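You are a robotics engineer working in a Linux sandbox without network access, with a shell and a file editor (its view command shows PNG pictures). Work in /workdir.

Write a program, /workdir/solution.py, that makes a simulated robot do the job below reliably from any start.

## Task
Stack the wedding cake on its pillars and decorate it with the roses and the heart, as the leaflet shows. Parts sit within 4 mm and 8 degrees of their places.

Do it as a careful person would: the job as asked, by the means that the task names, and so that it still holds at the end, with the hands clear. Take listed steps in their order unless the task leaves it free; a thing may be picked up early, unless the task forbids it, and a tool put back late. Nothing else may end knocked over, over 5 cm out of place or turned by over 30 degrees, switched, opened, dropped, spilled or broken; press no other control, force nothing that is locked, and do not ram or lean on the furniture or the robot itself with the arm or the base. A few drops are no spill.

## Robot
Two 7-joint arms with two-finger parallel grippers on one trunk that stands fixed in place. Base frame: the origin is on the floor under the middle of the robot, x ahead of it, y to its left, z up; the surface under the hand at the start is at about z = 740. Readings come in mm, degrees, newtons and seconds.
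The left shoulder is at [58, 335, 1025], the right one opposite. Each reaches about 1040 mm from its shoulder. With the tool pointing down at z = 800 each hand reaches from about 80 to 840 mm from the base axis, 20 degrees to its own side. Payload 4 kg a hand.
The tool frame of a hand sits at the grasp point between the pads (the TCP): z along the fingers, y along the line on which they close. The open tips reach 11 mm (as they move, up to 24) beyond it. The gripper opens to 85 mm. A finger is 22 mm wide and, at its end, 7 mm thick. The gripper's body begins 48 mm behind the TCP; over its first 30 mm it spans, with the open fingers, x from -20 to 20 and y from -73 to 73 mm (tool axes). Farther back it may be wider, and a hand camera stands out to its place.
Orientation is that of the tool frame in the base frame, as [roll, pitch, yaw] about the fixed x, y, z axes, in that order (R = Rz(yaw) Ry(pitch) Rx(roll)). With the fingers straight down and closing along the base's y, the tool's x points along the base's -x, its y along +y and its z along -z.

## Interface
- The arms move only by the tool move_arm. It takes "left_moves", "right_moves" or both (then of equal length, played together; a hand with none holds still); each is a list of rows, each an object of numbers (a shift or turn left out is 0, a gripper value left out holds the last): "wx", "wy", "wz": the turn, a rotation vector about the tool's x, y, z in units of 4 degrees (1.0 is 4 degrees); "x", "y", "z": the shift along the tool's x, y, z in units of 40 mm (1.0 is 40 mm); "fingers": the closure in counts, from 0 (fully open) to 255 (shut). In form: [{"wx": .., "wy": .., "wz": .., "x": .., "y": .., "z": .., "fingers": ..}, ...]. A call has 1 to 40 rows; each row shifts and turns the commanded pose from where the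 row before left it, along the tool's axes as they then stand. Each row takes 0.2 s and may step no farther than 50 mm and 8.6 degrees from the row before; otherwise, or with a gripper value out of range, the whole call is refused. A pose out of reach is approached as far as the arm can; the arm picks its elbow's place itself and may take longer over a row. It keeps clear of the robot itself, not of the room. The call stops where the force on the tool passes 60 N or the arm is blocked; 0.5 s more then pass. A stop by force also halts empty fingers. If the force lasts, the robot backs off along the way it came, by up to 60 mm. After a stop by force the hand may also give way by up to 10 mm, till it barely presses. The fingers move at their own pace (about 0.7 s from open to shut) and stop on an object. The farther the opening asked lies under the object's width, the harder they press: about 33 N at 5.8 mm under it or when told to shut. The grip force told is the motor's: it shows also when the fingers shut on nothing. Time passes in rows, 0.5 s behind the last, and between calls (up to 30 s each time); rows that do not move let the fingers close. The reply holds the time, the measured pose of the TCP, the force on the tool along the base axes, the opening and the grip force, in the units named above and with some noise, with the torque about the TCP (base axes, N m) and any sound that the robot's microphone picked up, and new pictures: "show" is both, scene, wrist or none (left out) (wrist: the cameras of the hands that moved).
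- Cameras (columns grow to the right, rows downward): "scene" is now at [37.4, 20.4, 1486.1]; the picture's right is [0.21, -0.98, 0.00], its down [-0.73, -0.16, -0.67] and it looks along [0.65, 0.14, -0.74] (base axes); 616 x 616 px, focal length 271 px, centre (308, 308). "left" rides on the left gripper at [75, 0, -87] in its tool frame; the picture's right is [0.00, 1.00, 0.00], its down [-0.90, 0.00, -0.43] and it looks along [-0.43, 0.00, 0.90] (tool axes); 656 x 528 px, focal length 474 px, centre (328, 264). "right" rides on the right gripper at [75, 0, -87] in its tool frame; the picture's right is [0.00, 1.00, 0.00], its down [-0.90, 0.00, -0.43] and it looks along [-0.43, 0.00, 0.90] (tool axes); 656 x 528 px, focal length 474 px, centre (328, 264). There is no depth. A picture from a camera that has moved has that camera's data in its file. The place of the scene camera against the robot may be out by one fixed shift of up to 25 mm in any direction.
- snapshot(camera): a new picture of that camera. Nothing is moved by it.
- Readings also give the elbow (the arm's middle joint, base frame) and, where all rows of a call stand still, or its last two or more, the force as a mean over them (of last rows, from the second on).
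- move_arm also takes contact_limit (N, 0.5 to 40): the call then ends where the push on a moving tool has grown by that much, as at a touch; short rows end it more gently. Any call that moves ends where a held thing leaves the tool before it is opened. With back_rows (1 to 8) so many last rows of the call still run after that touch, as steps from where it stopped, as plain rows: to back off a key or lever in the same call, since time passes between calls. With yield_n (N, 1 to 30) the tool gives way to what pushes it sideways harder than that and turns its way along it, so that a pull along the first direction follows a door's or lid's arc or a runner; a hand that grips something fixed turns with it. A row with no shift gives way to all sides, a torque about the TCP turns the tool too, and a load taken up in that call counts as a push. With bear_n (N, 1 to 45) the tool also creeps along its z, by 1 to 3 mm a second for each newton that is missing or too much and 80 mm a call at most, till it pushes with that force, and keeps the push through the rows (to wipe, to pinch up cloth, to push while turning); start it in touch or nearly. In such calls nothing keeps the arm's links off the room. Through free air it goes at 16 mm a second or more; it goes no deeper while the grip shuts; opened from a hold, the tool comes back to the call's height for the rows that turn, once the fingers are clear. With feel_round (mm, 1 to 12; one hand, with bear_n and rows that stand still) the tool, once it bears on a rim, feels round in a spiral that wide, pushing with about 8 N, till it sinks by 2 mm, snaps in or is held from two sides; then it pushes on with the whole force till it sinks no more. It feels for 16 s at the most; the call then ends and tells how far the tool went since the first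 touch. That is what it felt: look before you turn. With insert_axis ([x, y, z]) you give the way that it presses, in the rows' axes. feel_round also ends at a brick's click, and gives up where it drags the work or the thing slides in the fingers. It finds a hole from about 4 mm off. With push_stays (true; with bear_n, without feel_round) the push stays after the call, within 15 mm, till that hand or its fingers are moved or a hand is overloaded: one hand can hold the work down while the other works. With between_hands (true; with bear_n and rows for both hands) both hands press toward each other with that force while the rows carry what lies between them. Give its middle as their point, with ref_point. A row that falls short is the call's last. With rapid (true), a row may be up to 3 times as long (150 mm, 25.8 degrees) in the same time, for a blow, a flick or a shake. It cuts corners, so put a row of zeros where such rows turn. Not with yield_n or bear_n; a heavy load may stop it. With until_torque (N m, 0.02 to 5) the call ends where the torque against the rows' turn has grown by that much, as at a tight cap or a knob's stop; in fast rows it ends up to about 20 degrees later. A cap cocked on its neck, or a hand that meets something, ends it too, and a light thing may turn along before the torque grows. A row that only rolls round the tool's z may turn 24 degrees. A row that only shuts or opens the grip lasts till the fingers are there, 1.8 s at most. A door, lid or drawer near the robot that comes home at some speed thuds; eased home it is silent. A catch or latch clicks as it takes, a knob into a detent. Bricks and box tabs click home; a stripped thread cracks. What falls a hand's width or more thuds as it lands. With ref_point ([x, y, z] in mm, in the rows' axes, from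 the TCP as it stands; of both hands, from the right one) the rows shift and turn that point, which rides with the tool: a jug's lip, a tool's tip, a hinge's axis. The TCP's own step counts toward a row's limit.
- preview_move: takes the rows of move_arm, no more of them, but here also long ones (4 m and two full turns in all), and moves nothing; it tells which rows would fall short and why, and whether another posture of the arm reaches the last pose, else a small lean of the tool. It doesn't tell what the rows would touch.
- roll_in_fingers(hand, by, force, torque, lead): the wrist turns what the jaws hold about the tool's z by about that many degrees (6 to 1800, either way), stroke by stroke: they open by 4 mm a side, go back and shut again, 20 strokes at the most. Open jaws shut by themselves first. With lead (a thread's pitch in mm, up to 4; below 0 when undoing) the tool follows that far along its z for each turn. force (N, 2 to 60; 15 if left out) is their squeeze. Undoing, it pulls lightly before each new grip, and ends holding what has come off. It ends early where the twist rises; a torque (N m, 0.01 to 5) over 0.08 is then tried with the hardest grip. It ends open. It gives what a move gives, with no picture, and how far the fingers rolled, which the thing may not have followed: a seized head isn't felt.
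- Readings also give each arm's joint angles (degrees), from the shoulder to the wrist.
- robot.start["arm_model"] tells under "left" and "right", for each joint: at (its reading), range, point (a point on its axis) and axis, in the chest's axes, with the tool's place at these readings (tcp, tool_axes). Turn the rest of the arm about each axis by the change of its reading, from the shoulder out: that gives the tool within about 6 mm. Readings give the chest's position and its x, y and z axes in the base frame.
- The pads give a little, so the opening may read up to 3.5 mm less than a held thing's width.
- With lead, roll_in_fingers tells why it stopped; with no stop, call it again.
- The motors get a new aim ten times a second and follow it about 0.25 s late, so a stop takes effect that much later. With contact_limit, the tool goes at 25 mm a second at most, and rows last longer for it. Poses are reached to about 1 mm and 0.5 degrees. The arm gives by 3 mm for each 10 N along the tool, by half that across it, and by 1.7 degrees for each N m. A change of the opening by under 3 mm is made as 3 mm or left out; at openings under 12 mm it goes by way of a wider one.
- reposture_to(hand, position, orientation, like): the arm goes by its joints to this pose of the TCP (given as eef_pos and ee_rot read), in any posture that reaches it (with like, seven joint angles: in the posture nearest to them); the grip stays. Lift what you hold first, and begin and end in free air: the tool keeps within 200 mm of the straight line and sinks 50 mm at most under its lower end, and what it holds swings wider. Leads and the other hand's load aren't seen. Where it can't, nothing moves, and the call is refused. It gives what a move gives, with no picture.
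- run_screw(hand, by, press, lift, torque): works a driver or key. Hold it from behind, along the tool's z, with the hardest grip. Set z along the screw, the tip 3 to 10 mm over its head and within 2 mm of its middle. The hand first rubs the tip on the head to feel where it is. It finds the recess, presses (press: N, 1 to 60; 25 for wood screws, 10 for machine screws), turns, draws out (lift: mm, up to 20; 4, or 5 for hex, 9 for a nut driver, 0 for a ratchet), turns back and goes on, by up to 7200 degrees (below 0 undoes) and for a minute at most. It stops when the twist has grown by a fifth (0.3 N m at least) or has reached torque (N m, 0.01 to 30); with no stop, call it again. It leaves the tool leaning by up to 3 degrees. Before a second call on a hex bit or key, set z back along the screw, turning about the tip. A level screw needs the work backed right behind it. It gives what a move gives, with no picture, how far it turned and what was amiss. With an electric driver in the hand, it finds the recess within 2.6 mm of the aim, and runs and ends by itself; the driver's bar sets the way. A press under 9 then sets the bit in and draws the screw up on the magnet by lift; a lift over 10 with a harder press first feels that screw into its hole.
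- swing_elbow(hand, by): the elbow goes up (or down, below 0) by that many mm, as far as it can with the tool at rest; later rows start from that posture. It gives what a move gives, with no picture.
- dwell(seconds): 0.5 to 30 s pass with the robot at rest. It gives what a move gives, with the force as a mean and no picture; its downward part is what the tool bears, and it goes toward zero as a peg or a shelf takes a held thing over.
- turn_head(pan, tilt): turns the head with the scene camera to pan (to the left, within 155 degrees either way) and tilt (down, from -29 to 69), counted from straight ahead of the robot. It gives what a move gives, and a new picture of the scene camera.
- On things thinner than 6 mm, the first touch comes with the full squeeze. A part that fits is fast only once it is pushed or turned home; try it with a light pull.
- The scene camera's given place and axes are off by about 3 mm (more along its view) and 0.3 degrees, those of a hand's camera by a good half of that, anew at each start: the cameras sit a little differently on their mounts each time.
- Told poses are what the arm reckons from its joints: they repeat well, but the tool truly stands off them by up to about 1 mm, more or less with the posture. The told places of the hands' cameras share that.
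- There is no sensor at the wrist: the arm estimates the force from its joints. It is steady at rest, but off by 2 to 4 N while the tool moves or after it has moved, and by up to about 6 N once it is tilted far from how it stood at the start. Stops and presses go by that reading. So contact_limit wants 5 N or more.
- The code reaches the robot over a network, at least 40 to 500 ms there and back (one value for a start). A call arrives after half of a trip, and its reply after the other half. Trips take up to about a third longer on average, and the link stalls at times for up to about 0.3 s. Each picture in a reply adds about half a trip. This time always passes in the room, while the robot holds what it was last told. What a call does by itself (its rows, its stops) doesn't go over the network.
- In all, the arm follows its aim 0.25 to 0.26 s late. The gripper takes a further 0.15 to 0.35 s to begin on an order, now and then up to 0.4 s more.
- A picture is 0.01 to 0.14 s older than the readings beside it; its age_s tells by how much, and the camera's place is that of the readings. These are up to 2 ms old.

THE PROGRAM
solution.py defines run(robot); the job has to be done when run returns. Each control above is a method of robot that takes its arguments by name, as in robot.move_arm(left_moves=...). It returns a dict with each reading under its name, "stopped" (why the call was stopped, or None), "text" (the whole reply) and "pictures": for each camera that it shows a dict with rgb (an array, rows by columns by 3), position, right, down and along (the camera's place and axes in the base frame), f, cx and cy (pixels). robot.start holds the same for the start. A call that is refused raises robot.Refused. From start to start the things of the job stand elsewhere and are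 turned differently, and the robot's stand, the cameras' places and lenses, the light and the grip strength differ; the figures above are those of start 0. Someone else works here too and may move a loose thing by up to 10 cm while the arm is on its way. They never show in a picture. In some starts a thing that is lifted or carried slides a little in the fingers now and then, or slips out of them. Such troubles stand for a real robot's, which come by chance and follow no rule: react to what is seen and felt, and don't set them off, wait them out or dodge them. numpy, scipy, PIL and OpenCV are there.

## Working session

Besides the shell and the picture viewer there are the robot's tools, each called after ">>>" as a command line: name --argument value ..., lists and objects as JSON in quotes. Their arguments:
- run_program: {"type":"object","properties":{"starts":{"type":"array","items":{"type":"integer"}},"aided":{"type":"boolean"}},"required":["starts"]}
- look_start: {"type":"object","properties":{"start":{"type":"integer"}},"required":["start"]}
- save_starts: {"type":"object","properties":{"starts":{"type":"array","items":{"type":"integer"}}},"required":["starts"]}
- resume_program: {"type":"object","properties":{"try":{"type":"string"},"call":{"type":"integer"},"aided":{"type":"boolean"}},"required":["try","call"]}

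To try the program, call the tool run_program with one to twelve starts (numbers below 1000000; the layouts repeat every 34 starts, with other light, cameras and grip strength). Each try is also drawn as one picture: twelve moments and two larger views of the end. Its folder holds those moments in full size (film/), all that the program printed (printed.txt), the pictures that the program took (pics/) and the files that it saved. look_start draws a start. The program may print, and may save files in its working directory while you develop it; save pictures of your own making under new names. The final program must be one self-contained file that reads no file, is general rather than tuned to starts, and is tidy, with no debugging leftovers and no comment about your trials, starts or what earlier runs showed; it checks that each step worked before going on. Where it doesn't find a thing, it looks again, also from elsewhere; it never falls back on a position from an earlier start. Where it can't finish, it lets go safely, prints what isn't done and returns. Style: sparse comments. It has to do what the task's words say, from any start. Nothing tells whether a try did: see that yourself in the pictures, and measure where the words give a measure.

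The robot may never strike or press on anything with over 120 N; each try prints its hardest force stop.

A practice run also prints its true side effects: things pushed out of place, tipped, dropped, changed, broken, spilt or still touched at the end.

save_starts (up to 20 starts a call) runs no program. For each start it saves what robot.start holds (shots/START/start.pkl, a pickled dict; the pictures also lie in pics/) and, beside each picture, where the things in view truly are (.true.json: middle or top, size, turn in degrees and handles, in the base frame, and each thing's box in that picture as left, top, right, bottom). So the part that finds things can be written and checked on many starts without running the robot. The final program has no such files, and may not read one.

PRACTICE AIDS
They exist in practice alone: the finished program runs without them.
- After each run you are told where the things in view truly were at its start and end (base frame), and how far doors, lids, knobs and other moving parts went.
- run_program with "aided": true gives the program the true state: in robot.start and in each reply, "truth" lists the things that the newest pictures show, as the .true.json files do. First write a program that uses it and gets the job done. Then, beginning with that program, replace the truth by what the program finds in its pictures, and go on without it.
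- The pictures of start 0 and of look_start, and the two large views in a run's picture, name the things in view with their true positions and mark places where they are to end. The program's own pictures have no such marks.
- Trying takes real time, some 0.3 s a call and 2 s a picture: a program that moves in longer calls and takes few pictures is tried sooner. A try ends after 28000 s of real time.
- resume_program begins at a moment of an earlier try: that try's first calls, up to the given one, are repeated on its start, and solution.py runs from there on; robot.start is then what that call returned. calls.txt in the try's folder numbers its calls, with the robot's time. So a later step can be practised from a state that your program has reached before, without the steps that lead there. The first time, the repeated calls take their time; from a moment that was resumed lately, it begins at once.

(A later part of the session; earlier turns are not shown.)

```bash
cd /workdir; ls; ls dev dev/src dev/src_v1; wc -l dev/src/*; cat dev/build.sh; cat dev/src/a_model.py
```

```text
dev
pics
runs
shots
solution.py
start0
dev:
base.py
build.sh
ev.py
geo.py
ik.py
inhand.py
mock.py
mont.py
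rec.py
src
src_v1
summ.py
t1.py
t10.py
t11.py
t2.py
t3.py
t3lib.py
t4.py
t5.py
t6.py
t7.py
t8.py
t9.py
up.py
vis0.py
vm.py

dev/src:
a_model.py
b_vision.py
c_moving.py
d_job.py
z_dev.py

dev/src_v1:
a_model.py
b_vision.py
c_moving.py
d_job.py
z_dev.py
  276 dev/src/a_model.py
  242 dev/src/b_vision.py
   98 dev/src/c_moving.py
  375 dev/src/d_job.py
   93 dev/src/z_dev.py
 1084 total
#!/bin/bash
# build.sh [dev]
cd /workdir/dev/src
cat [a-y]_*.py > ../vm.py
if [ "$1" = dev ]; then cat ../vm.py z_dev.py > /workdir/solution.py; else cp ../vm.py /workdir/solution.py; fi
python3 -m pyflakes ../vm.py 2>/dev/null; python3 -c "import ast;ast.parse(open('/workdir/solution.py').read())"; wc -l ../vm.py
"""Builds the wedding cake in the leaflet's order. Lengths are in mm, angles in degrees."""
from dataclasses import dataclass
from functools import cached_property, lru_cache
from itertools import combinations, islice, product

import cv2
import numpy as np
from scipy.optimize import differential_evolution, least_squares
from scipy.spatial.transform import Rotation

UP = np.array([0.0, 0.0, 1.0])
DOWN = np.diag([-1.0, 1.0, -1.0])
SHOULDER = {"left": np.array([58.0, 335.0, 1025.0]), "right": np.array([58.0, -335.0, 1025.0])}
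ARM_LENGTH = 712.0
HAND_LENGTH = 309.5
OPEN = 85.3
TABLE = 740.0
CAMERA_AT = np.array([75.0, 0.0, -87.4])
CAMERA_AXES = np.array([[0.0, -0.9027, -0.4303], [1.0, 0.0, 0.0], [0.0, -0.4303, 0.9027]])


class Trouble(Exception):
    """A step did not work."""


# Geometry

def turn(axis, degrees):
    return Rotation.from_euler(axis, degrees, degrees=True).as_matrix()


def wrap(degrees, period=360.0):
    return (degrees + period / 2) % period - period / 2


def bearing(vector):
    return np.degrees(np.arctan2(vector[1], vector[0]))


def ahead(heading):
    return turn("z", heading)[:, 0]


def leaning(heading, lean):
    """Fingers down and leaning toward the heading, with the camera on the rear side."""
    return turn("z", heading) @ turn("y", -lean) @ DOWN


class Pose:
    def __init__(self, p, R=np.eye(3)):
        self.p, self.R = np.array(p, float), R

    def __matmul__(self, other):
        return Pose(self.at(other.p), self.R @ other.R)

    def at(self, points):
        return self.p + np.asarray(points, float) @ self.R.T

    def inverse(self):
        return Pose(-self.R.T @ self.p, self.R.T)

    def moved(self, shift):
        return Pose(self.p + shift, self.R)

    def turn_to(self, other):
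        return Rotation.from_matrix(self.R.T @ other.R).as_rotvec(degrees=True)

    def toward(self, other, share):
        part = Rotation.from_rotvec(self.turn_to(other) * share, degrees=True).as_matrix()
        return Pose(self.p + (other.p - self.p) * share, self.R @ part)

    def distance(self, other):
        return np.linalg.norm(other.p - self.p)

    @property
    def yaw(self):
        return bearing(self.R[:, 0])

    @property
    def tilt(self):
        return np.degrees(np.arccos(min(1.0, self.R[2, 2])))


def upright(p, yaw):
    return Pose(p, turn("z", yaw))


def ring(radius, z, count):
    angles = np.arange(count) * 2 * np.pi / count
    return np.c_[radius * np.cos(angles), radius * np.sin(angles), np.full(count, z)]


def grid(*axes):
    return np.stack(np.meshgrid(*axes), -1).reshape(-1, len(axes))


def line(start, goal, step):
    """Poses from start to goal, both included."""
    count = max(start.distance(goal) / step, np.linalg.norm(start.turn_to(goal)) / 7, 1)
    return [start.toward(goal, share) for share in np.linspace(0, 1, int(np.ceil(count)) + 1)]


# The hand

def fingertip(opening):
    """How far the tips stand beyond the TCP."""
    return np.sqrt(57.5 ** 2 - (37 - (OPEN - opening) / 2) ** 2) - 33


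@lru_cache(maxsize=None)
def hand_points(opening):
    def box(x, y, z, step):
        return grid(*(np.linspace(lo, hi, int(np.ceil((hi - lo) / step)) + 1) for lo, hi in (x, y, z)))

    pad, tip = opening / 2, fingertip(opening)
    finger = np.vstack([box((-11, 11), (pad, pad + 8), (tip - 8, tip), 6),
                        box((-11, 11), (pad, pad + 12), (tip - 22, tip - 14), 8),
                        box((-12, 12), (pad, pad + 17), (tip - 36, tip - 29), 9),
                        box((-14, 14), (pad + 12, pad + 31), (tip - 57, tip - 45), 10),
                        box((-20, 20), (pad + 2, pad + 13), (tip - 50, tip - 39), 11),
                        box((-20, 20), (25, 45), (-66, -56), 11),
                        box((-12, 12), (50, 68), (-92, -60), 12)])
    wrist = [ring(46, z, 14) for z in range(-300, -110, 20)]
    return np.vstack([finger, finger * [1, -1, 1], *wrist,
                      box((-37, 37), (-43, 43), (-100, -70), 16),
                      box((48, 91), (-16, 16), (-106, -72), 12),
                      box((-60, 60), (-45, 45), (-150, -120), 18)])


def clearance(points, columns):
    """Least distance from the points to upright columns, given as rows of x, y, radius and top."""
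    side = np.hypot(points[:, :1] - columns[:, 0], points[:, 1:2] - columns[:, 1]) - columns[:, 2]
    over = points[:, 2:] - columns[:, 3]
    return np.where((side > 0) & (over > 0), np.hypot(side, over), np.maximum(side, over)).min()


def spare_reach(pose, hand="left"):
    return ARM_LENGTH - np.linalg.norm(pose.at([0, 0, -HAND_LENGTH]) - SHOULDER[hand])


def facing(point):
    """The heading from the left shoulder; the wrist turns far to the left of it, hardly to the right."""
    return bearing(point - SHOULDER["left"])


# The kit

def flanks(*profile):
    """Strokes along both sides of a turned shape, given as (radius, height), seen from its -x side."""
    return [np.linspace([0, side * r1, z1], [0, side * r2, z2], 4)
            for (r1, z1), (r2, z2) in zip(profile, profile[1:]) for side in (1, -1)]


def rims(*circles):
    """Strokes along the near side of these circles, or the far side where the radius is negative."""
    angles = np.radians(np.linspace(10, 60, 4))
    return [np.c_[-r * np.cos(angles), side * r * np.sin(angles), np.full(4, z)]
            for r, z in circles for side in (1, -1)]


def pillar_outline(spike, stem, collar, top):
    return np.array(flanks((1.3, -spike), (stem, 4.5 - spike), (stem, -spike / 2), (stem, -6))
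                    + flanks((collar, 0.3), (collar, 3.3)) + flanks((3, top + 1), (3, top + 5), (1.3, top + 8.5))
                    + rims((1.3, -spike), (collar, 0.3), (collar, 3.3), (collar, top - 2.7), (collar, top + 0.2)))


def heart_outline():
    t = np.radians([np.linspace(start, start + 15, 4) for start in (25, 45, 105, 125)])
    height = 35.8 + 1.28 * (13 * np.cos(t) - 5 * np.cos(2 * t) - 2 * np.cos(3 * t) - np.cos(4 * t))
    half = np.stack([np.where(t < 1.5, 0, -2.5), 20.7 * np.sin(t) ** 3, height], -1)
    return np.array([*half, *half * [1, -1, 1], *flanks((0.6, -23), (2.3, -20.5), (2.3, -11), (2.3, -4)),
                     *flanks((6.7, 0.9), (6.7, 3.6)), *rims((0.6, -23), (6.7, 0.9))])


@dataclass(eq=False)
class Kind:
    """A part with a spike. Its origin lies where it meets the surface it stands in."""
    name: str
    radius: float
    height: float
    spike: float
    hole: float
    width: float
    opening: float
    grips: tuple
    outline: np.ndarray

    def tools(self):
        """The tool's poses on the part. A grip is a lean and the place of the pads' front corner."""
        corner = Pose([11, 0, -fingertip(self.width)])
        return [Pose([past, 0, level], leaning(0, lean)) @ corner for lean, past, level in self.grips]

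    def points(self):
        return np.vstack([[0, 0, -self.spike], ring(self.hole, 6 - self.spike, 4), ring(self.radius, 0, 8)])


LARGE_ROSE = Kind("large rose", 17.5, 26, 24, 3.0, 34, 48, ((15, 8.5, 10), (25, 9.5, 13.5)),
                  np.array(rims((11, 2.4), (-16, 22.4))))
ROSE = Kind("rose", 13.5, 22, 24, 3.0, 26.5, 40, ((15, 8.5, 10), (25, 9, 13)),
            np.array(rims((8.4, 2), (-12.4, 19))))
LONG_PILLAR = Kind("long pillar", 10, 73, 32, 5.3, 14.6, 32, ((35, 11, 31), (28, 9, 26), (43, 11, 37)),
                   pillar_outline(32, 4.6, 10, 65))
SHORT_PILLAR = Kind("short pillar", 8.5, 53, 24, 4.5, 12, 28, ((35, 8, 18), (26, 5.5, 13.5), (43, 8, 22)),
                    pillar_outline(24, 3.7, 8.2, 45))
HEART = Kind("heart", 20, 52, 23, 3.0, 41, 56, ((35, 14, 39), (45, 14, 43)), heart_outline())
ROSES = (LARGE_ROSE, ROSE)


@dataclass(eq=False)
class Site:
    """A hole for one kind of part."""
    kind: Kind
    u: float
    v: float
    filled: bool = False


@dataclass
class Mark:
    """Something on a stand that shows as a blob in a picture."""
    look: str
    point: np.ndarray
    size: float
    site: Site = None


class Stand:
    """A tier or the rack. Its place is the middle of its foot, and level the height it should rest at."""

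    def __init__(self, name, height, radius, sites, bulk, beads=0):
        self.name, self.height, self.radius, self.sites = name, height, radius, sites
        self.bulk, self.beads = bulk, beads
        self.place, self.level = None, TABLE

    def hole(self, site):
        return self.place.at([site.u, site.v, self.height])

    def top(self):
        return self.place.at([0, 0, self.height])

    def marks(self):
        marks = [Mark("gold", point, 1.6) for point in ring(self.radius + 0.6, self.height - 7, self.beads)]
        for site in self.sites:
            kind, point = site.kind, np.array([site.u, site.v, self.height])
            if not site.filled:
                marks.append(Mark("dark", point - 0.5 * UP, kind.hole, site))
            elif kind in ROSES:
                marks.append(Mark("red", point + 0.55 * kind.height * UP, kind.radius, site))
        return marks

    def columns(self, body=True, without=None):
        local = list(self.bulk) if body else []
        for site in self.sites:
            if site.filled and site is not without:
                top = self.height + site.kind.height
                spread = [(v, 4.5) for v in range(-16, 17, 4)] if site.kind is HEART else [(0, site.kind.radius)]
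                local += [(site.u, site.v + v, radius, top) for v, radius in spread]
        return [(*self.place.at([u, v, 0])[:2], radius, self.place.p[2] + top) for u, v, radius, top in local]


def square(kind, half):
    return [Site(kind, u, v) for u in (half, -half) for v in (half, -half)]


def make_stands():
    cross = [Site(ROSE, u, v) for u, v in ((70, 0), (0, 70), (0, -70), (-70, 0))]
    rows = [Site(kind, u, v, True) for kind, u in ((ROSE, -78), (SHORT_PILLAR, 26), (LONG_PILLAR, 78))
            for v in (75, 25, -25, -75)]
    return (Stand("bottom tier", 82, 90, [Site(LARGE_ROSE, 0, 0), *cross, *square(LONG_PILLAR, 36)],
                  [(0, 0, 112, 12), (0, 0, 92, 82)], beads=8),
            Stand("middle tier", 66, 55, square(SHORT_PILLAR, 21), [(0, 0, 72, 14), (0, 0, 57, 66)], beads=8),
            Stand("small tier", 59, 27, [Site(HEART, 0, 0)], [(0, 0, 41, 14), (0, 0, 29, 59)], beads=4),
            Stand("rack", 42, 100, [Site(LARGE_ROSE, -26, 50, True), Site(HEART, -26, -50, True), *rows],
                  [(u, v, 50, 42) for u in (-70, 0, 70) for v in (-67, 0, 67)]))
```

```bash
cd /workdir; cat dev/src/b_vision.py
```

```text
# Seeing

def log_colour(picture):
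    return np.log(cv2.GaussianBlur(picture["rgb"].astype(np.float32), (0, 0), 0.7) + 4)


def colour_cast(picture):
    """Most of a picture taken from above shows the grey table."""
    usable = (picture["rgb"].max(2) < 250) & (picture["rgb"].min(2) > 50)
    colour = log_colour(picture)[usable]
    return np.median(colour - colour[:, 1:2], axis=0)


def blobs(mask, least, most):
    count, labels, stats, _ = cv2.connectedComponentsWithStats(mask.astype(np.uint8))
    found = []
    for label in range(1, count):
        x, y, w, h, area = stats[label]
        if least <= area <= most and x > 0 and y > 0 and x + w < mask.shape[1] and y + h < mask.shape[0]:
            rows, cols = np.nonzero(labels[y:y + h, x:x + w] == label)
            found.append(np.c_[cols + x, rows + y].astype(float))
    return found


class View:
    """A picture of the left hand's camera. Mount is the camera's true pose in the tool frame."""

    def __init__(self, picture, mount, cast):
        axes = np.stack([picture["right"], picture["down"], picture["along"]], 1)
        R = Rotation.from_matrix(axes @ CAMERA_AXES.T).as_matrix()
        self.tool = Pose(picture["position"] - R @ CAMERA_AT, R)
        self.eye = self.tool @ mount
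        self.f, self.centre = picture["f"], np.array([picture["cx"], picture["cy"]]) - 0.5
        colour = log_colour(picture) - cast
        self.light = colour.mean(2)
        self.yellow = colour[..., 1] - colour[..., 2]
        self.red = colour[..., 0] - colour[..., 1] - self.yellow

    def project(self, points):
        local = (points - self.eye.p) @ self.eye.R
        return local[..., :2] / local[..., 2:] * self.f + self.centre

    def on_plane(self, pixels, z):
        rays = np.insert((np.atleast_2d(pixels) - self.centre) / self.f, 2, 1, axis=1) @ self.eye.R.T
        return self.eye.p + rays * (z - self.eye.p[2]) / np.minimum(rays[:, 2:], -1e-3)

    def scale(self, point):
        """Millimetres to a pixel at that point."""
        return (point - self.eye.p) @ self.eye.R[:, 2] / self.f

    def sample(self, channel, points):
        pixels = self.project(points).astype(np.float32).reshape(-1, points.shape[-2], 2)
        return cv2.remap(channel, pixels, None, cv2.INTER_LINEAR).reshape(points.shape[:-1] + channel.shape[2:])

    def slopes(self, blur):
        """How brightness and colour change to the right and downward."""
        smooth = cv2.GaussianBlur(np.dstack([self.light, self.yellow + self.red]), (0, 0), blur)
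        return np.dstack([cv2.Sobel(smooth, -1, 1, 0), cv2.Sobel(smooth, -1, 0, 1)]) * blur / 3

    @cached_property
    def blobs(self):
        around = cv2.morphologyEx(self.light, cv2.MORPH_CLOSE, np.ones((55, 55), np.uint8))
        golden = cv2.morphologyEx(self.yellow, cv2.MORPH_TOPHAT, np.ones((33, 33), np.uint8))
        red = cv2.morphologyEx(np.uint8(self.red > 0.24), cv2.MORPH_CLOSE, np.ones((3, 3), np.uint8))
        return {"dark": blobs((self.light < around - 0.53) & (self.red < 0.2), 6, 2500),
                "gold": blobs((golden > 0.21) & (self.light > np.log(38)), 3, 900),
                "red": blobs(red, 80, 40000)}

    def spots(self, look, size, z):
        """Pixels and places, at height z, of the blobs that have this look and radius."""
        found = []
        for blob in self.blobs[look]:
            pixel = blob.mean(0)
            point = self.on_plane(pixel, z)[0]
            if look == "dark":
                narrow, wide = 2 * np.sqrt(np.abs(np.linalg.eigvalsh(np.cov(self.on_plane(blob, z)[:, :2].T))))
                fits = abs(wide - size - 0.3) < 0.85 and narrow > 0.72 * wide
            else:
                slant = np.cos(np.arctan(np.linalg.norm(pixel - self.centre) / self.f))
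                share = np.sqrt(len(blob) / np.pi * slant) * self.scale(point) / size
                fits = 0.5 < share < 1.7 if look == "gold" else 0.8 < share < 1.15
            if fits:
                found.append((pixel, point))
        return found


@dataclass
class Match:
    view: View
    mark: Mark
    pixel: np.ndarray
    point: np.ndarray

    def misfit(self, place):
        point = place.at(self.mark.point)
        doubt = {"dark": 0.3, "gold": 0.45, "red": 1.5}[self.mark.look]
        return (self.view.project(point) - self.pixel) * self.view.scale(point) / doubt


def agreeing(matches, place):
    """The matches that agree with this place, one for each mark in each view, and their score."""
    points = place.at([match.mark.point for match in matches])
    eyes = np.array([match.view.eye.p for match in matches])
    rays = np.array([match.point for match in matches]) - eyes
    gaps = np.linalg.norm(np.cross(points - eyes, rays), axis=1) / np.linalg.norm(rays, axis=1)
    best = {}
    for k in np.nonzero(gaps < 4)[0]:
        match, key = matches[k], (id(matches[k].view), id(matches[k].mark))
        if match.mark.look == "gold" and ahead(bearing(points[k] - place.p)) @ rays[k] > -0.2 * np.linalg.norm(rays[k]):
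            continue
        if gaps[k] < best.get(key, (4 if match.mark.look == "red" else 2.6,))[0]:
            best[key] = (gaps[k], match)
    return [match for _, match in best.values()], sum(1 - gap / 10 for gap, _ in best.values())


def has_ribbon(view, stand, place):
    toward = bearing(view.eye.p - place.p)
    points = np.array([place.p + ahead(toward + a) * stand.radius + z * UP
                       for z in (19, 23, 27) for a in range(-60, 61, 20)])
    return (view.sample(view.red, points).reshape(3, -1).max(0) > 0.12).sum() >= 3


def identify(views, stand, guess, others=()):
    """Pairs blobs with the stand's marks. Of places that fit alike, the one nearest the guess is taken."""
    level = stand.level if guess is None else guess.p[2]
    matches, spots = [], {}
    for view, mark in product(views, stand.marks()):
        key = (id(view), mark.look, mark.size, mark.point[2])
        if key not in spots:
            spots[key] = view.spots(mark.look, mark.size, level + mark.point[2])
        matches += [Match(view, mark, pixel, point) for pixel, point in spots[key]
                    if guess is None or np.linalg.norm((point - guess.p)[:2]) < 2 * stand.radius + 130]
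    places = [] if guess is None else [(guess.yaw, match, match) for match in matches]
    for a, b in combinations(matches, 2):
        wanted, seen = (b.mark.point - a.mark.point)[:2], (b.point - a.point)[:2]
        if np.hypot(*wanted) > 15 and abs(np.hypot(*wanted) - np.hypot(*seen)) < 3:
            places.append((bearing(seen) - bearing(wanted), a, b))
    best = (0, None, [])
    for yaw, a, b in places:
        place = upright((a.point + b.point - turn("z", yaw) @ (a.mark.point + b.mark.point)) / 2, yaw)
        place.p[2] = level
        if any(np.linalg.norm((place.p - other.place.p)[:2]) < other.radius + stand.radius for other in others):
            continue
        found, score = agreeing(matches, place)
        swung = abs(wrap(yaw - (0 if guess is None else guess.yaw)))
        score -= swung / 150
        if guess is None or np.linalg.norm((place.p - guess.p)[:2]) > 12 or swung > 12:
            enough = len(found) >= (2 if stand.beads == 4 else 4)
            if not enough or (stand.beads and len(found) < 6 and not has_ribbon(views[0], stand, place)):
                continue
            score -= 0.9
        if score > best[0]:
            best = (score, place, found)
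    return best[1:]


def refine(matches, place, level, slack, firm):
    """The place that fits the matches best. Slack says how far height and tilt may be off;
    a firm place is given up only as far as the matches demand."""
    def changed(q):
        return Pose(place.p + q[:3], Rotation.from_rotvec(q[3:], degrees=True).as_matrix() @ place.R)

    def misfits(q):
        expected = [*(q[:2] / (1.5 if firm else 20)), (place.p[2] + q[2] - level) / slack,
                    *(q[3:5] / (0.3 * slack)), q[5] / (1.2 if firm else 5)]
        return np.concatenate([*(match.misfit(changed(q)) for match in matches), expected])

    result = changed(least_squares(misfits, np.zeros(6), loss="soft_l1", f_scale=1.5).x)
    return result if slack > 2 else upright(result.p, result.yaw)


def fit_mount(view):
    """The camera's pose on the hand, from the edges of the open fingers, and the misfit in pixels."""
    def find(edge, span):
        pixels = view.project(view.tool.at(edge))
        inside = view.project(view.tool.at([5, 1.05 * edge[0, 1], 0]))
        normal = (pixels[-1] - pixels[0])[::-1] * [1, -1]
        normal *= np.sign(normal @ (pixels[7] - inside)) / np.linalg.norm(normal)
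        steps = np.arange(-span, span, 0.25)
        across = (pixels[:, None] + steps[:, None] * normal).astype(np.float32)
        profile = np.median(cv2.remap(np.exp(view.light), across, None, cv2.INTER_LINEAR), axis=0)
        slope = np.gradient(profile).clip(1e-3)
        weights = slope ** 2 * (np.abs(steps - steps[np.argmax(slope / profile)]) < 2.5)
        return edge[7], pixels[7] + normal * np.average(steps, weights=weights), normal

    def misfits(at):
        view.eye = view.tool @ Pose(at, CAMERA_AXES)
        return np.array([(view.project(view.tool.at(point)) - pixel) @ normal for point, pixel, normal in found])

    edges = [np.linspace(start, end, 15) * [1, side * OPEN / 2, 1] for side in (1, -1)
             for start, end in (((-11, 1, -20), (-11, 1, 2)), ((-6, 1, 10.8), (7, 1, 10.8)))]
    at = CAMERA_AT
    for span in (28, 8):
        found = [find(edge, span) for edge in edges]
        at = least_squares(misfits, at, loss="soft_l1", f_scale=0.5).x
        misfit = np.abs(misfits(at)).max()
    return Pose(at, CAMERA_AXES), misfit


def fit_outline(view, strokes, guess, pivot, drop, rise, pitch):
    """The pose at which the strokes lie best on edges in the picture, and how well, from 0 to 1.
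    It may lie lower or higher than the guess, and pitched about the height of the pivot."""
    def cost(trials, slopes):
        R = Rotation.from_euler("xy", trials[:, 3:], degrees=True).as_matrix()
        points = guess.at(np.einsum("nij,skj->nski", R, strokes - pivot * UP) + pivot * UP + trials[:, None, None, :3])
        along = np.gradient(view.project(points), axis=2)
        along /= np.linalg.norm(along, axis=3, keepdims=True)
        change = view.sample(slopes, points.reshape(len(trials), -1, 3)).reshape(*points.shape[:3], 4)
        edges = np.linalg.norm((change[..., :2] * along[..., 1:] - change[..., 2:] * along[..., :1]).mean(2), axis=2)
        return np.abs(trials) @ [0.006, 0.006, 0.002, 0.006, 0.002] - (edges / (edges + 0.08)).mean(1)

    depth = min(pitch, 4)
    trials = grid(np.linspace(-depth, depth, 5), [0], np.arange(-drop, rise, 0.4), [0], np.arange(-pitch, pitch + 1))
    trials = trials[np.argsort(cost(trials, view.slopes(1.6)))[:80]]
    trials += np.random.default_rng(0).normal(size=trials.shape) * [0.3, 0.3, 0, 0.3, 0]
    sharp = view.slopes(0.8)
    best = differential_evolution(lambda q: cost(q.T, sharp),
                                  [(-1.5 * depth, 1.5 * depth), (-2, 2), (-drop, rise), (-2, 2), (-pitch, pitch)],
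                                  strategy="rand1bin", maxiter=40, tol=1e-3, mutation=(0.4, 0.8), recombination=0.95,
                                  seed=0, polish=False, init=trials, updating="deferred", vectorized=True)
    return guess @ Pose(best.x[:3] * [1, 0, 1] + pivot * UP, turn("y", best.x[4])) @ Pose(-pivot * UP), -best.fun


def fit_hold(view, kind, tool):
    """The tool's pose on the part in its fingers, which may have slid."""
    guess, pivot = view.tool @ tool.inverse(), tool.at([0, 0, 12])[2]
    near, wide = ((3, 3, 0), (10, 6, 0)) if kind in ROSES else ((3, 3, 2), (20, 12, 24))
    (near, near_score), (wide, wide_score) = (fit_outline(view, kind.outline, guess, pivot, *limits)
                                              for limits in (near, wide))
    part, tip = wide if wide_score > near_score + 0.04 else near, Pose([0, 0, -kind.spike])
    return part.inverse() @ view.tool if (part @ tip).distance(guess @ tip) > 2 else tool


def standing(view, stand, site):
    """How far the part in this hole stands proud, or None if none is seen there."""
    kind, hole = site.kind, stand.hole(site)
    if kind in ROSES:
        head = hole + ring(0.6 * kind.radius, 0.6 * kind.height, 12)
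        return 0 if (view.sample(view.red, head) > 0.24).sum() >= 11 else None
    guess = upright(hole, stand.place.yaw if kind is HEART else bearing(hole - view.eye.p))
    part, score = fit_outline(view, kind.outline[kind.outline[:, 0, 2] > 0], guess, 0, 2, 12, 2)
    return part.p[2] - hole[2] if score > 0.45 else None
```

```bash
cd /workdir; cat dev/src/c_moving.py; cat dev/src/d_job.py
```

```text
# Moving

def row(a, b):
    values = [*(a.R.T @ (b.p - a.p) / 40), *(a.turn_to(b) / 4)]
    return dict(zip(("x", "y", "z", "wx", "wy", "wz"), map(float, values)))


def rows(path):
    return [row(a, b) for a, b in zip(path, path[1:])]


def closure(opening):
    return int(np.clip(round((OPEN - opening) / OPEN * 255), 0, 255))


def through(stops, step, eased=False):
    return stops[:1] + [pose for a, b in zip(stops, stops[1:]) for pose in line(a, b, step, eased=eased)[1:]]


def routes(start, goal):
    """Ways from start to goal, shortest first: straight, or raised and drawn back toward the robot."""
    found = []
    for rise, back, late in product((0, 40, 90, 150, 220, 300, 380), (0, 70, 150, 240), (False, True)):
        level = min(start.p[2], goal.p[2]) + rise
        limit = max(max(start.p[0], goal.p[0]) - back, 330)
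        first, last = (Pose([min(end.p[0], limit), end.p[1], max(end.p[2], level)], end.R) for end in (start, goal))
        stops = [start, first, last, goal]
        if late:
            stops[1:3] = Pose([*start.p[:2], first.p[2]], start.R), first, last, Pose([*goal.p[:2], last.p[2]], goal.R)
        stops = stops[:1] + [b for a, b in zip(stops, stops[1:]) if a.distance(b) > 0 or a.R is not b.R]
        found.append((sum(a.distance(b) + 10 for a, b in zip(stops, stops[1:])), stops))
    return [stops for _, stops in sorted(dict(found).items())]


def is_free(stops, points, columns, hand):
    """Whether the route is in reach and keeps a margin, which may shrink toward its ends."""
    ends = [(end, clearance(end.at(points), columns)) for end in (stops[0], stops[-1])]
    reach = min(12, *(spare_reach(end, hand) for end, _ in ends))
    for pose in through(stops, 14)[1:-1]:
        margin = min(22, *(room + 0.15 * pose.distance(end) - 1 for end, room in ends))
        if spare_reach(pose, hand) < reach or clearance(pose.at(points), columns) < margin:
            return False
    return True


class Arms:
    """The robot's controls. Moves return why they were stopped, or None."""

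    def __init__(self, robot):
        self.robot, self.state = robot, robot.start

    def pose(self, hand="left"):
        return Pose(self.state[f"{hand}_eef_pos"], turn("xyz", self.state[f"{hand}_ee_rot"]))

    def width(self, hand="left"):
        return self.state[f"{hand}_grip_width"]

    def squeeze(self):
        return self.state["left_gripper_force"]

    def play(self, paths, opening=None, **options):
        moves = {f"{hand}_moves": rows(path) + [{}] * 3 for hand, path in paths.items()}
        first = next(iter(moves.values()))
        if opening is not None:
            first[0]["fingers"] = closure(opening)
        for k in range(0, len(first), 40):
            self.state = self.robot.move_arm(**{name: part[k:k + 40] for name, part in moves.items()}, **options)
            if self.state["stopped"]:
                break
        return self.state["stopped"]

    def go(self, goal, step=40, hand="left", **options):
        return self.play({hand: line(self.pose(hand), goal, step)}, **options)

    def shift(self, by, step=20):
        return self.go(self.pose().moved(by), step)

    def lower(self, goal, step, point=(0, 0, 0), hand="left", **options):
        """Brings a point of the tool over its goal and then straight there. The wrist, which has play, keeps still."""
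        pose = self.pose(hand)
        way = goal.at(point) - pose.at(point)
        over = pose.moved([way[0], way[1], np.clip(way[2], -1, 1)])
        return self.play({hand: through([pose, over, pose.moved(way)], step)}, **options)

    def grip(self, opening):
        self.state = self.robot.move_arm(left_moves=[{"fingers": closure(opening)}])

    def wait(self, seconds):
        self.state = self.robot.dwell(seconds=seconds)

    def can_follow(self, stops, hand="left"):
        reply = self.robot.preview_move(**{f"{hand}_moves": rows(stops)})
        return f"{hand} hand would fall short" not in reply

    def picture(self):
        return self.robot.snapshot(camera="left")["pictures"]["left"]


# The job

PARKED = {"left": Pose([400, 300, 1100], DOWN), "right": Pose([330, -450, 1100], DOWN)}
SEARCH = [np.array([x, y, TABLE + 50]) for x, y in
          ((600, -80), (620, 420), (620, 180), (720, 380), (460, 420), (460, 150), (460, -120), (720, 80), (640, 540))]
PLATE = 71.3
LIFTER_SLOPE = 35


def viewpoint(target, heading, lean, distance):
    """The tool's pose from which the camera sees the target clear of the fingers."""
    R = leaning(heading, lean)
    return Pose(target - R @ (CAMERA_AT + CAMERA_AXES @ [0, -0.14, 0.99] * distance), R)


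def lifters(centre, across, gap):
    """Both hands wide open, each with its lower finger as a ramp under the middle tier's plate."""
    slope = np.radians(LIFTER_SLOPE)
    level = 1 + 7.5 * np.cos(slope)
    radius = PLATE - (11 - level) / np.tan(slope) + gap
    poses = {}
    for hand, side in (("left", 1), ("right", -1)):
        R = turn("z", across - 90) @ turn("x", side * (LIFTER_SLOPE - 90)) @ DOWN
        edge = centre + side * radius * ahead(across) + level * UP
        poses[hand] = Pose(edge - R @ [0, side * OPEN / 2, fingertip(OPEN)], R @ turn("z", 90 + 90 * side))
    return poses


def pusher(centre, heading, gap=0):
    """The left hand upright behind the middle tier's plate, its fingers 56 apart."""
    return upright(centre, heading) @ Pose([76.6 + gap, 0, 3 + fingertip(56)], DOWN)


class Job:
    def __init__(self, robot):
        self.arms = Arms(robot)
        self.bottom, self.middle, self.small, self.rack = self.stands = make_stands()
        self.mount = Pose(CAMERA_AT, CAMERA_AXES)
        self.cast = colour_cast(robot.start["pictures"]["left"])
        self.load = np.empty((0, 3))

    def steps(self):
        return [("finding the tiers and the rack", self.survey),
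                ("the large rose", lambda: self.fill(self.bottom, LARGE_ROSE)),
                ("the small roses", lambda: self.fill(self.bottom, ROSE)),
                ("the long pillars", lambda: self.fill(self.bottom, LONG_PILLAR)),
                ("the middle tier", self.stack_middle),
                ("the short pillars", lambda: self.fill(self.middle, SHORT_PILLAR)),
                ("the small tier", self.stack_small),
                ("the heart", lambda: self.fill(self.small, HEART))]

    # Getting about

    def known(self, but=None):
        return [stand for stand in self.stands if stand.place and stand is not but]

    def columns(self, but=None, table=True):
        found = [column for stand in self.known(but) for column in stand.columns()]
        return np.array(found + [(0, 0, 5000, TABLE if table else 0)])

    def travel(self, goal, hand="left", opening=None, step=45, carried=None):
        widths = {round(self.arms.width(hand)), round(opening or self.arms.width(hand))}
        points = np.vstack([*map(hand_points, widths), self.load])
        columns = self.columns(carried)
        free = (stops for stops in routes(self.arms.pose(hand), goal) if is_free(stops, points, columns, hand))
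        for stops in islice(free, 5):
            if self.arms.can_follow(stops, hand):
                stopped = self.arms.play({hand: through(stops, step)}, opening)
                if stopped or self.arms.pose(hand).distance(goal) > 8:
                    raise Trouble(f"the {hand} hand did not get there ({stopped})")
                return
        raise Trouble(f"there is no free way for the {hand} hand")

    # Looking

    def look(self):
        return View(self.arms.picture(), self.mount, self.cast)

    def look_at(self, target, distance, lean=10, aside=5, opening=None):
        poses = [viewpoint(target, facing(target) + aside, lean + more, distance) for more in range(0, 50, 4)]
        self.travel(next((pose for pose in poses if spare_reach(pose) > 20), poses[-1]), opening=opening)
        return self.look()

    def update(self, stand, views, slack=0.5):
        """Corrects the stand's place from these views and returns the marks that they show."""
        others = [other for other in self.known(stand) if other.level == stand.level]
        place, matches = identify(views, stand, stand.place, others)
        if matches:
            stand.place = refine(matches, place, stand.level, slack)
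        return matches

    def locate(self, stand):
        """Looks closely at the stand, and searches the table if it is not where it was."""
        for spot in [None, *(SEARCH if stand.level == TABLE else [])]:
            if spot is not None:
                stand.place = None
                view = self.look_at(spot, 400)
                for missing in self.stands:
                    if missing.place is None:
                        self.update(missing, [view])
            for aside in (5, 30, 55) if stand.place else ():
                if len(self.update(stand, [self.look_at(stand.top(), 200 + stand.radius, 15, aside)])) >= 2:
                    return
        raise Trouble(f"the {stand.name} is not to be seen")

    def survey(self):
        self.travel(PARKED["right"], "right")
        first = View(self.arms.robot.start["pictures"]["left"], self.mount, self.cast)
        self.update(self.bottom, [first])
        self.locate(self.bottom)
        self.calibrate()
        for stand in (self.rack, self.middle, self.small):
            self.locate(stand)

    def calibrate(self):
        """Finds how the hand camera sits on its mount, from the bottom tier seen from several sides."""
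        for _ in range(3):
            matches = []
            for distance, lean, aside in ((220, 0, 10), (210, 35, 5), (230, 25, 70), (300, 10, 40)):
                matches += self.update(self.bottom, [self.look_at(self.bottom.top(), distance, lean, aside)])
            if len(matches) >= 20:
                mount, place, misfit = fit_mount(matches, self.bottom.place, TABLE)
                if misfit < 1.2:
                    self.mount, self.bottom.place = mount, place
                    return
        raise Trouble("the views of the bottom tier do not agree")

    # Roses, pillars and the heart

    def holds(self, stand, sites, tools):
        """Ways to hold a part at one of the sites, as (site, heading, tool on the part), roomiest first."""
        found = []
        for site in sites:
            kind, hole = site.kind, stand.hole(site)
            columns = np.vstack([self.columns(stand), *stand.columns(body=False, without=site)])
            asides = [stand.place.yaw - facing(hole)] if kind is HEART else range(3, 70, 6)
            for aside, (rank, tool) in product(asides, enumerate(tools)):
                pose = upright(hole, facing(hole) + aside) @ tool
                room = clearance(pose.at(hand_points(kind.opening)), columns)
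                reach = spare_reach(pose.moved((kind.height + 20) * UP))
                if room > 1.5 and reach > 0:
                    score = min(room, 10) + min(reach, 40) / 5 - abs(aside - 12) / 25 - 1.5 * rank
                    found.append((score, (site, facing(hole) + aside, tool)))
        if not found:
            raise Trouble(f"there is no room for the hand at the {stand.name}")
        return [hold for _, hold in sorted(found, key=lambda entry: -entry[0])]

    def take(self, kind):
        """Draws a part from the rack and returns the tool's pose on it."""
        rack, arms = self.rack, self.arms
        self.locate(rack)
        sites = [site for site in rack.sites if site.kind is kind and site.filled]
        site, heading, tool = self.holds(rack, sites, [kind.tool(grip) for grip in kind.grips])[0]
        pose = upright(rack.hole(site), heading) @ tool
        above = pose.moved((kind.height + 15) * UP)
        self.travel(above, opening=kind.opening)
        self.update(rack, [self.look()])
        pose = upright(rack.hole(site), heading) @ tool
        if pose.distance(above.moved(-(kind.height + 15) * UP)) > 5:
            raise Trouble("the rack was moved")
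        if arms.lower(pose.moved(4 * UP), 12, contact_limit=7) or arms.lower(pose, 4, contact_limit=7):
            arms.go(above, 12)
            raise Trouble(f"the hand met something on its way to the {kind.name}")
        arms.grip(kind.width - 6)
        if abs(arms.width() - kind.width) > 3 or arms.squeeze() < 5:
            arms.grip(kind.opening)
            arms.go(above, 12)
            raise Trouble(f"the fingers did not close on the {kind.name}")
        pose = arms.pose()
        arms.shift((kind.spike + 8) * UP, 8)
        site.filled = False
        self.load = tool.inverse().at(kind.points())
        self.travel(pose.moved((kind.spike + 70) * UP - 30 * ahead(heading)))
        self.update(rack, [self.look()])
        held = upright(rack.hole(site), heading).inverse() @ pose
        return Pose(held.p * [1, 0, 1], leaning(0, np.degrees(np.arcsin(held.R[0, 2]))))

    def insert(self, stand, site, tool):
        kind, arms = site.kind, self.arms
        for attempt in range(3):
            _, heading, _ = self.holds(stand, [site], [tool])[0]
            seat = lambda: upright(stand.hole(site), heading) @ tool
            self.travel(seat().moved((kind.spike + 55) * UP - 90 * ahead(heading)))
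            if not self.update(stand, [self.look()]):
                self.locate(stand)
                continue
            hover = (kind.spike + 9) * UP
            self.travel(seat().moved(hover))
            before = seat()
            if not self.update(stand, [self.look()]) or seat().distance(before) > 5:
                continue
            tip = tool.inverse().at([0, 0, -kind.spike])
            arms.lower(seat().moved((kind.spike + 2) * UP), 4, tip, contact_limit=6)
            arms.lower(seat().moved(UP), 4, tip, contact_limit=6)
            if arms.pose().p[2] - seat().p[2] < kind.spike - 8:
                break
            arms.go(seat().moved(hover), 8)
        else:
            raise Trouble(f"the {kind.name} does not go into its hole")
        arms.grip(kind.opening)
        self.load, site.filled = self.load[:0], True
        arms.go(seat().moved((kind.height + 15) * UP), 12)
        self.look()

    def fill(self, stand, kind):
        sites = [site for site in stand.sites if site.kind is kind]
        for site in sorted(sites, key=lambda site: -np.linalg.norm((stand.hole(site) - SHOULDER["left"])[:2])):
            self.insert(stand, site, self.take(kind))

    # The tiers

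    def seat_on(self, stand, pillar):
        return stand.place @ Pose([0, 0, stand.height + pillar.height - 8])

    def sits(self, tier, seat):
        """Looks at the tier from two sides and says whether it sits on its pillars."""
        views = [self.look_at(tier.top(), 200, lean, aside) for lean, aside in ((30, 50), (25, 5))]
        tier.level = seat.p[2]
        if len(self.update(tier, views, slack=6)) < 4:
            raise Trouble(f"the {tier.name} is not to be seen on its pillars")
        good = tier.place.distance(seat) < 3.2 and tier.place.tilt < 2.5 and abs(wrap(tier.place.yaw - seat.yaw)) < 6
        if good:
            tier.place = upright([*tier.place.p[:2], seat.p[2]], tier.place.yaw)
        return good

    def lifting_room(self, centre, across):
        """How well both hands fit at the middle tier if it stands there; below zero they do not."""
        columns, spare = self.columns(self.middle, table=False), []
        for gap in (0, 15):
            for hand, pose in lifters(centre, across, gap).items():
                spare += [spare_reach(pose, hand) - 12, clearance(pose.at(hand_points(OPEN)), columns) - 10]
        return min(spare)

    def lifting_line(self, start, goal):
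        """The best direction from the right hand to the left for carrying the tier between these places."""
        swing = wrap(goal.yaw - start.yaw)
        best = (-np.inf, None)
        for across in range(65, 116, 5):
            room = min(self.lifting_room(start.p, across), self.lifting_room(goal.p, across + swing))
            if room > 0 and 65 <= across + swing <= 115:
                best = max(best, (min(room, 25) - abs(across + swing / 2 - 88) / 3, across))
        return best[1]

    def push_middle(self):
        """Draws the middle tier toward the robot, to where there is room for both hands."""
        tier, arms = self.middle, self.arms
        centre, columns = tier.place.p, self.columns(tier, table=False)
        options = []
        for aside, length in product(range(3, 75, 6), range(30, 300, 15)):
            heading = facing(centre) + aside
            goal = centre - length * ahead(heading)
            if goal[0] < 370 or heading < facing(goal) + 2:
                continue
            start = pusher(centre, heading, 6)
            way = np.linspace(centre, goal, 12)
            room = min(clearance(start.at(hand_points(56)), columns), clearance(way, columns) - PLATE,
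                       spare_reach(start.moved(80 * UP)))
            ease = min(self.lifting_room(goal, across) for across in (75, 100)) if room > 3 else 0
            if ease > 0:
                options.append((min(room, 15) + min(ease, 20) / 2 - length / 20, heading, length))
        if not options:
            raise Trouble("there is no way to draw the middle tier into the open")
        _, heading, length = max(options)
        above = pusher(centre, heading, 6).moved(80 * UP)
        self.travel(above, opening=56)
        if not self.update(tier, [self.look()]) or np.linalg.norm(tier.place.p - centre) > 4:
            return
        centre = tier.place.p
        if not arms.lower(pusher(centre, heading, 6), 15, contact_limit=7):
            tier.place = tier.place.moved(-length * ahead(heading))
            arms.go(pusher(tier.place.p, heading), 6)
            arms.go(pusher(tier.place.p, heading, 8), 8)
        arms.shift(80 * UP)

    def carry_middle(self, goal, across):
        tier, arms = self.middle, self.arms
        start = tier.place
        swing = wrap(goal.yaw - start.yaw)
        ready = lifters(start.p + 25 * UP, across, 30)
        self.travel(Pose(ready["left"].p + 90 * UP, leaning(100, 0)), opening=OPEN)
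        for hand in ("left", "right"):
            self.travel(ready[hand], hand, OPEN)
        self.look()
        for hand, pose in lifters(start.p, across, 12).items():
            arms.go(pose.moved(4 * UP), 8, hand, contact_limit=7)
            arms.lower(pose, 3, (0, -OPEN / 2, 11), hand)
        top = max(start.p[2], goal.p[2]) + 20
        stages = [(start.p, across, 12), (start.p, across, -1), (start.p + 12 * UP, across, -1),
                  ([*start.p[:2], top], across, -1), ([*goal.p[:2], top], across + swing, -1),
                  (goal.p + 10 * UP, across + swing, -1), (goal.p - (3 if goal.p[2] > TABLE + 5 else 0) * UP, across + swing, -1),
                  (goal.p - (3 if goal.p[2] > TABLE + 5 else 0) * UP, across + swing, 14)]
        for (a, b), step in zip(zip(stages, stages[1:]), (2, 2, 12, 12, 4, 2, 3)):
            a, b = np.hstack(a), np.hstack(b)
            count = int(np.ceil(1.6 * max(np.linalg.norm(b - a) / step, 2)))
            shares = (1 - np.cos(np.linspace(0, np.pi, count + 1))) / 2
            poses = [lifters(q[:3], *q[3:]) for q in a + shares[:, None] * (b - a)]
            if arms.play({hand: [pose[hand] for pose in poses] for hand in ready}):
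                raise Trouble("the hands were stopped with the middle tier")
            if step in (2, 4):
                self.look()
        tier.place = goal
        self.travel(PARKED["right"], "right")
        self.travel(Pose([450, 420, max(1000, top + 150)], leaning(100, 0)))

    def stack_middle(self):
        tier = self.middle
        for attempt in range(6):
            if tier.level == TABLE:
                self.locate(self.bottom)
                self.locate(tier)
            seat = self.seat_on(self.bottom, LONG_PILLAR)
            turned = upright(tier.place.p, seat.yaw)
            if (across := self.lifting_line(tier.place, seat)) is not None:
                self.carry_middle(seat, across)
                if self.sits(tier, seat):
                    return
            elif abs(wrap(seat.yaw - tier.place.yaw)) > 8 and (across := self.lifting_line(tier.place, turned)) is not None:
                self.carry_middle(turned, across)
            else:
                self.push_middle()
        raise Trouble("the middle tier does not sit on its pillars")

    def stack_small(self):
        tier, arms = self.small, self.arms
        tool = Pose([0, 0, 12.5] - leaning(0, 15) @ [0, 0, 7.8], leaning(0, 15))
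        self.locate(self.middle)
        seat = self.seat_on(self.middle, SHORT_PILLAR)
        self.locate(tier)
        swing = wrap(seat.yaw - tier.place.yaw)
        heading = max(facing(tier.place.p), facing(seat.p) - swing) + 6
        hold = upright(tier.place.p, heading) @ tool
        self.travel(hold.moved(45 * UP - 70 * ahead(heading)), opening=OPEN)
        self.update(tier, [self.look()])
        hold = upright(tier.place.p, heading) @ tool
        arms.go(hold.moved(8 * UP - 45 * ahead(heading)), 15)
        arms.lower(hold.moved(-30 * ahead(heading)), 6)
        arms.lower(hold.moved(-4 * ahead(heading)), 6)
        arms.lower(hold, 4)
        for attempt in range(4):
            arms.grip(74.5)
            arms.wait(1.5)
            if arms.width() < 76.5:
                break
            arms.grip(OPEN)
        self.look()
        tool = tier.place.inverse() @ arms.pose()
        self.load = tool.inverse().at(np.vstack([ring(41, 0, 16), ring(41, 14, 16)]))
        arms.shift(20 * UP, 4)
        self.look()
        self.travel((seat @ tool).moved(30 * UP), step=15, carried=tier)
        arms.lower((seat @ tool).moved(12 * UP), 5)
        self.look()
        arms.lower((seat @ tool).moved(0.5 * UP), 2)
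        self.look()
        arms.grip(OPEN)
        self.load, tier.place = self.load[:0], seat
        arms.go(arms.pose().moved(-45 * ahead(heading + swing)), 8)
        if not self.sits(tier, seat):
            raise Trouble("the small tier does not sit on its pillars")

    def leave(self):
        self.travel(PARKED["left"], opening=OPEN)


def run(robot):
    job = Job(robot)
    steps = job.steps()
    for k, (name, step) in enumerate(steps):
        try:
            step()
        except (Trouble, robot.Refused) as trouble:
            print(f"Stopped: {trouble}. Not done: {', '.join(name for name, _ in steps[k:])}.")
            break
    job.leave()
```

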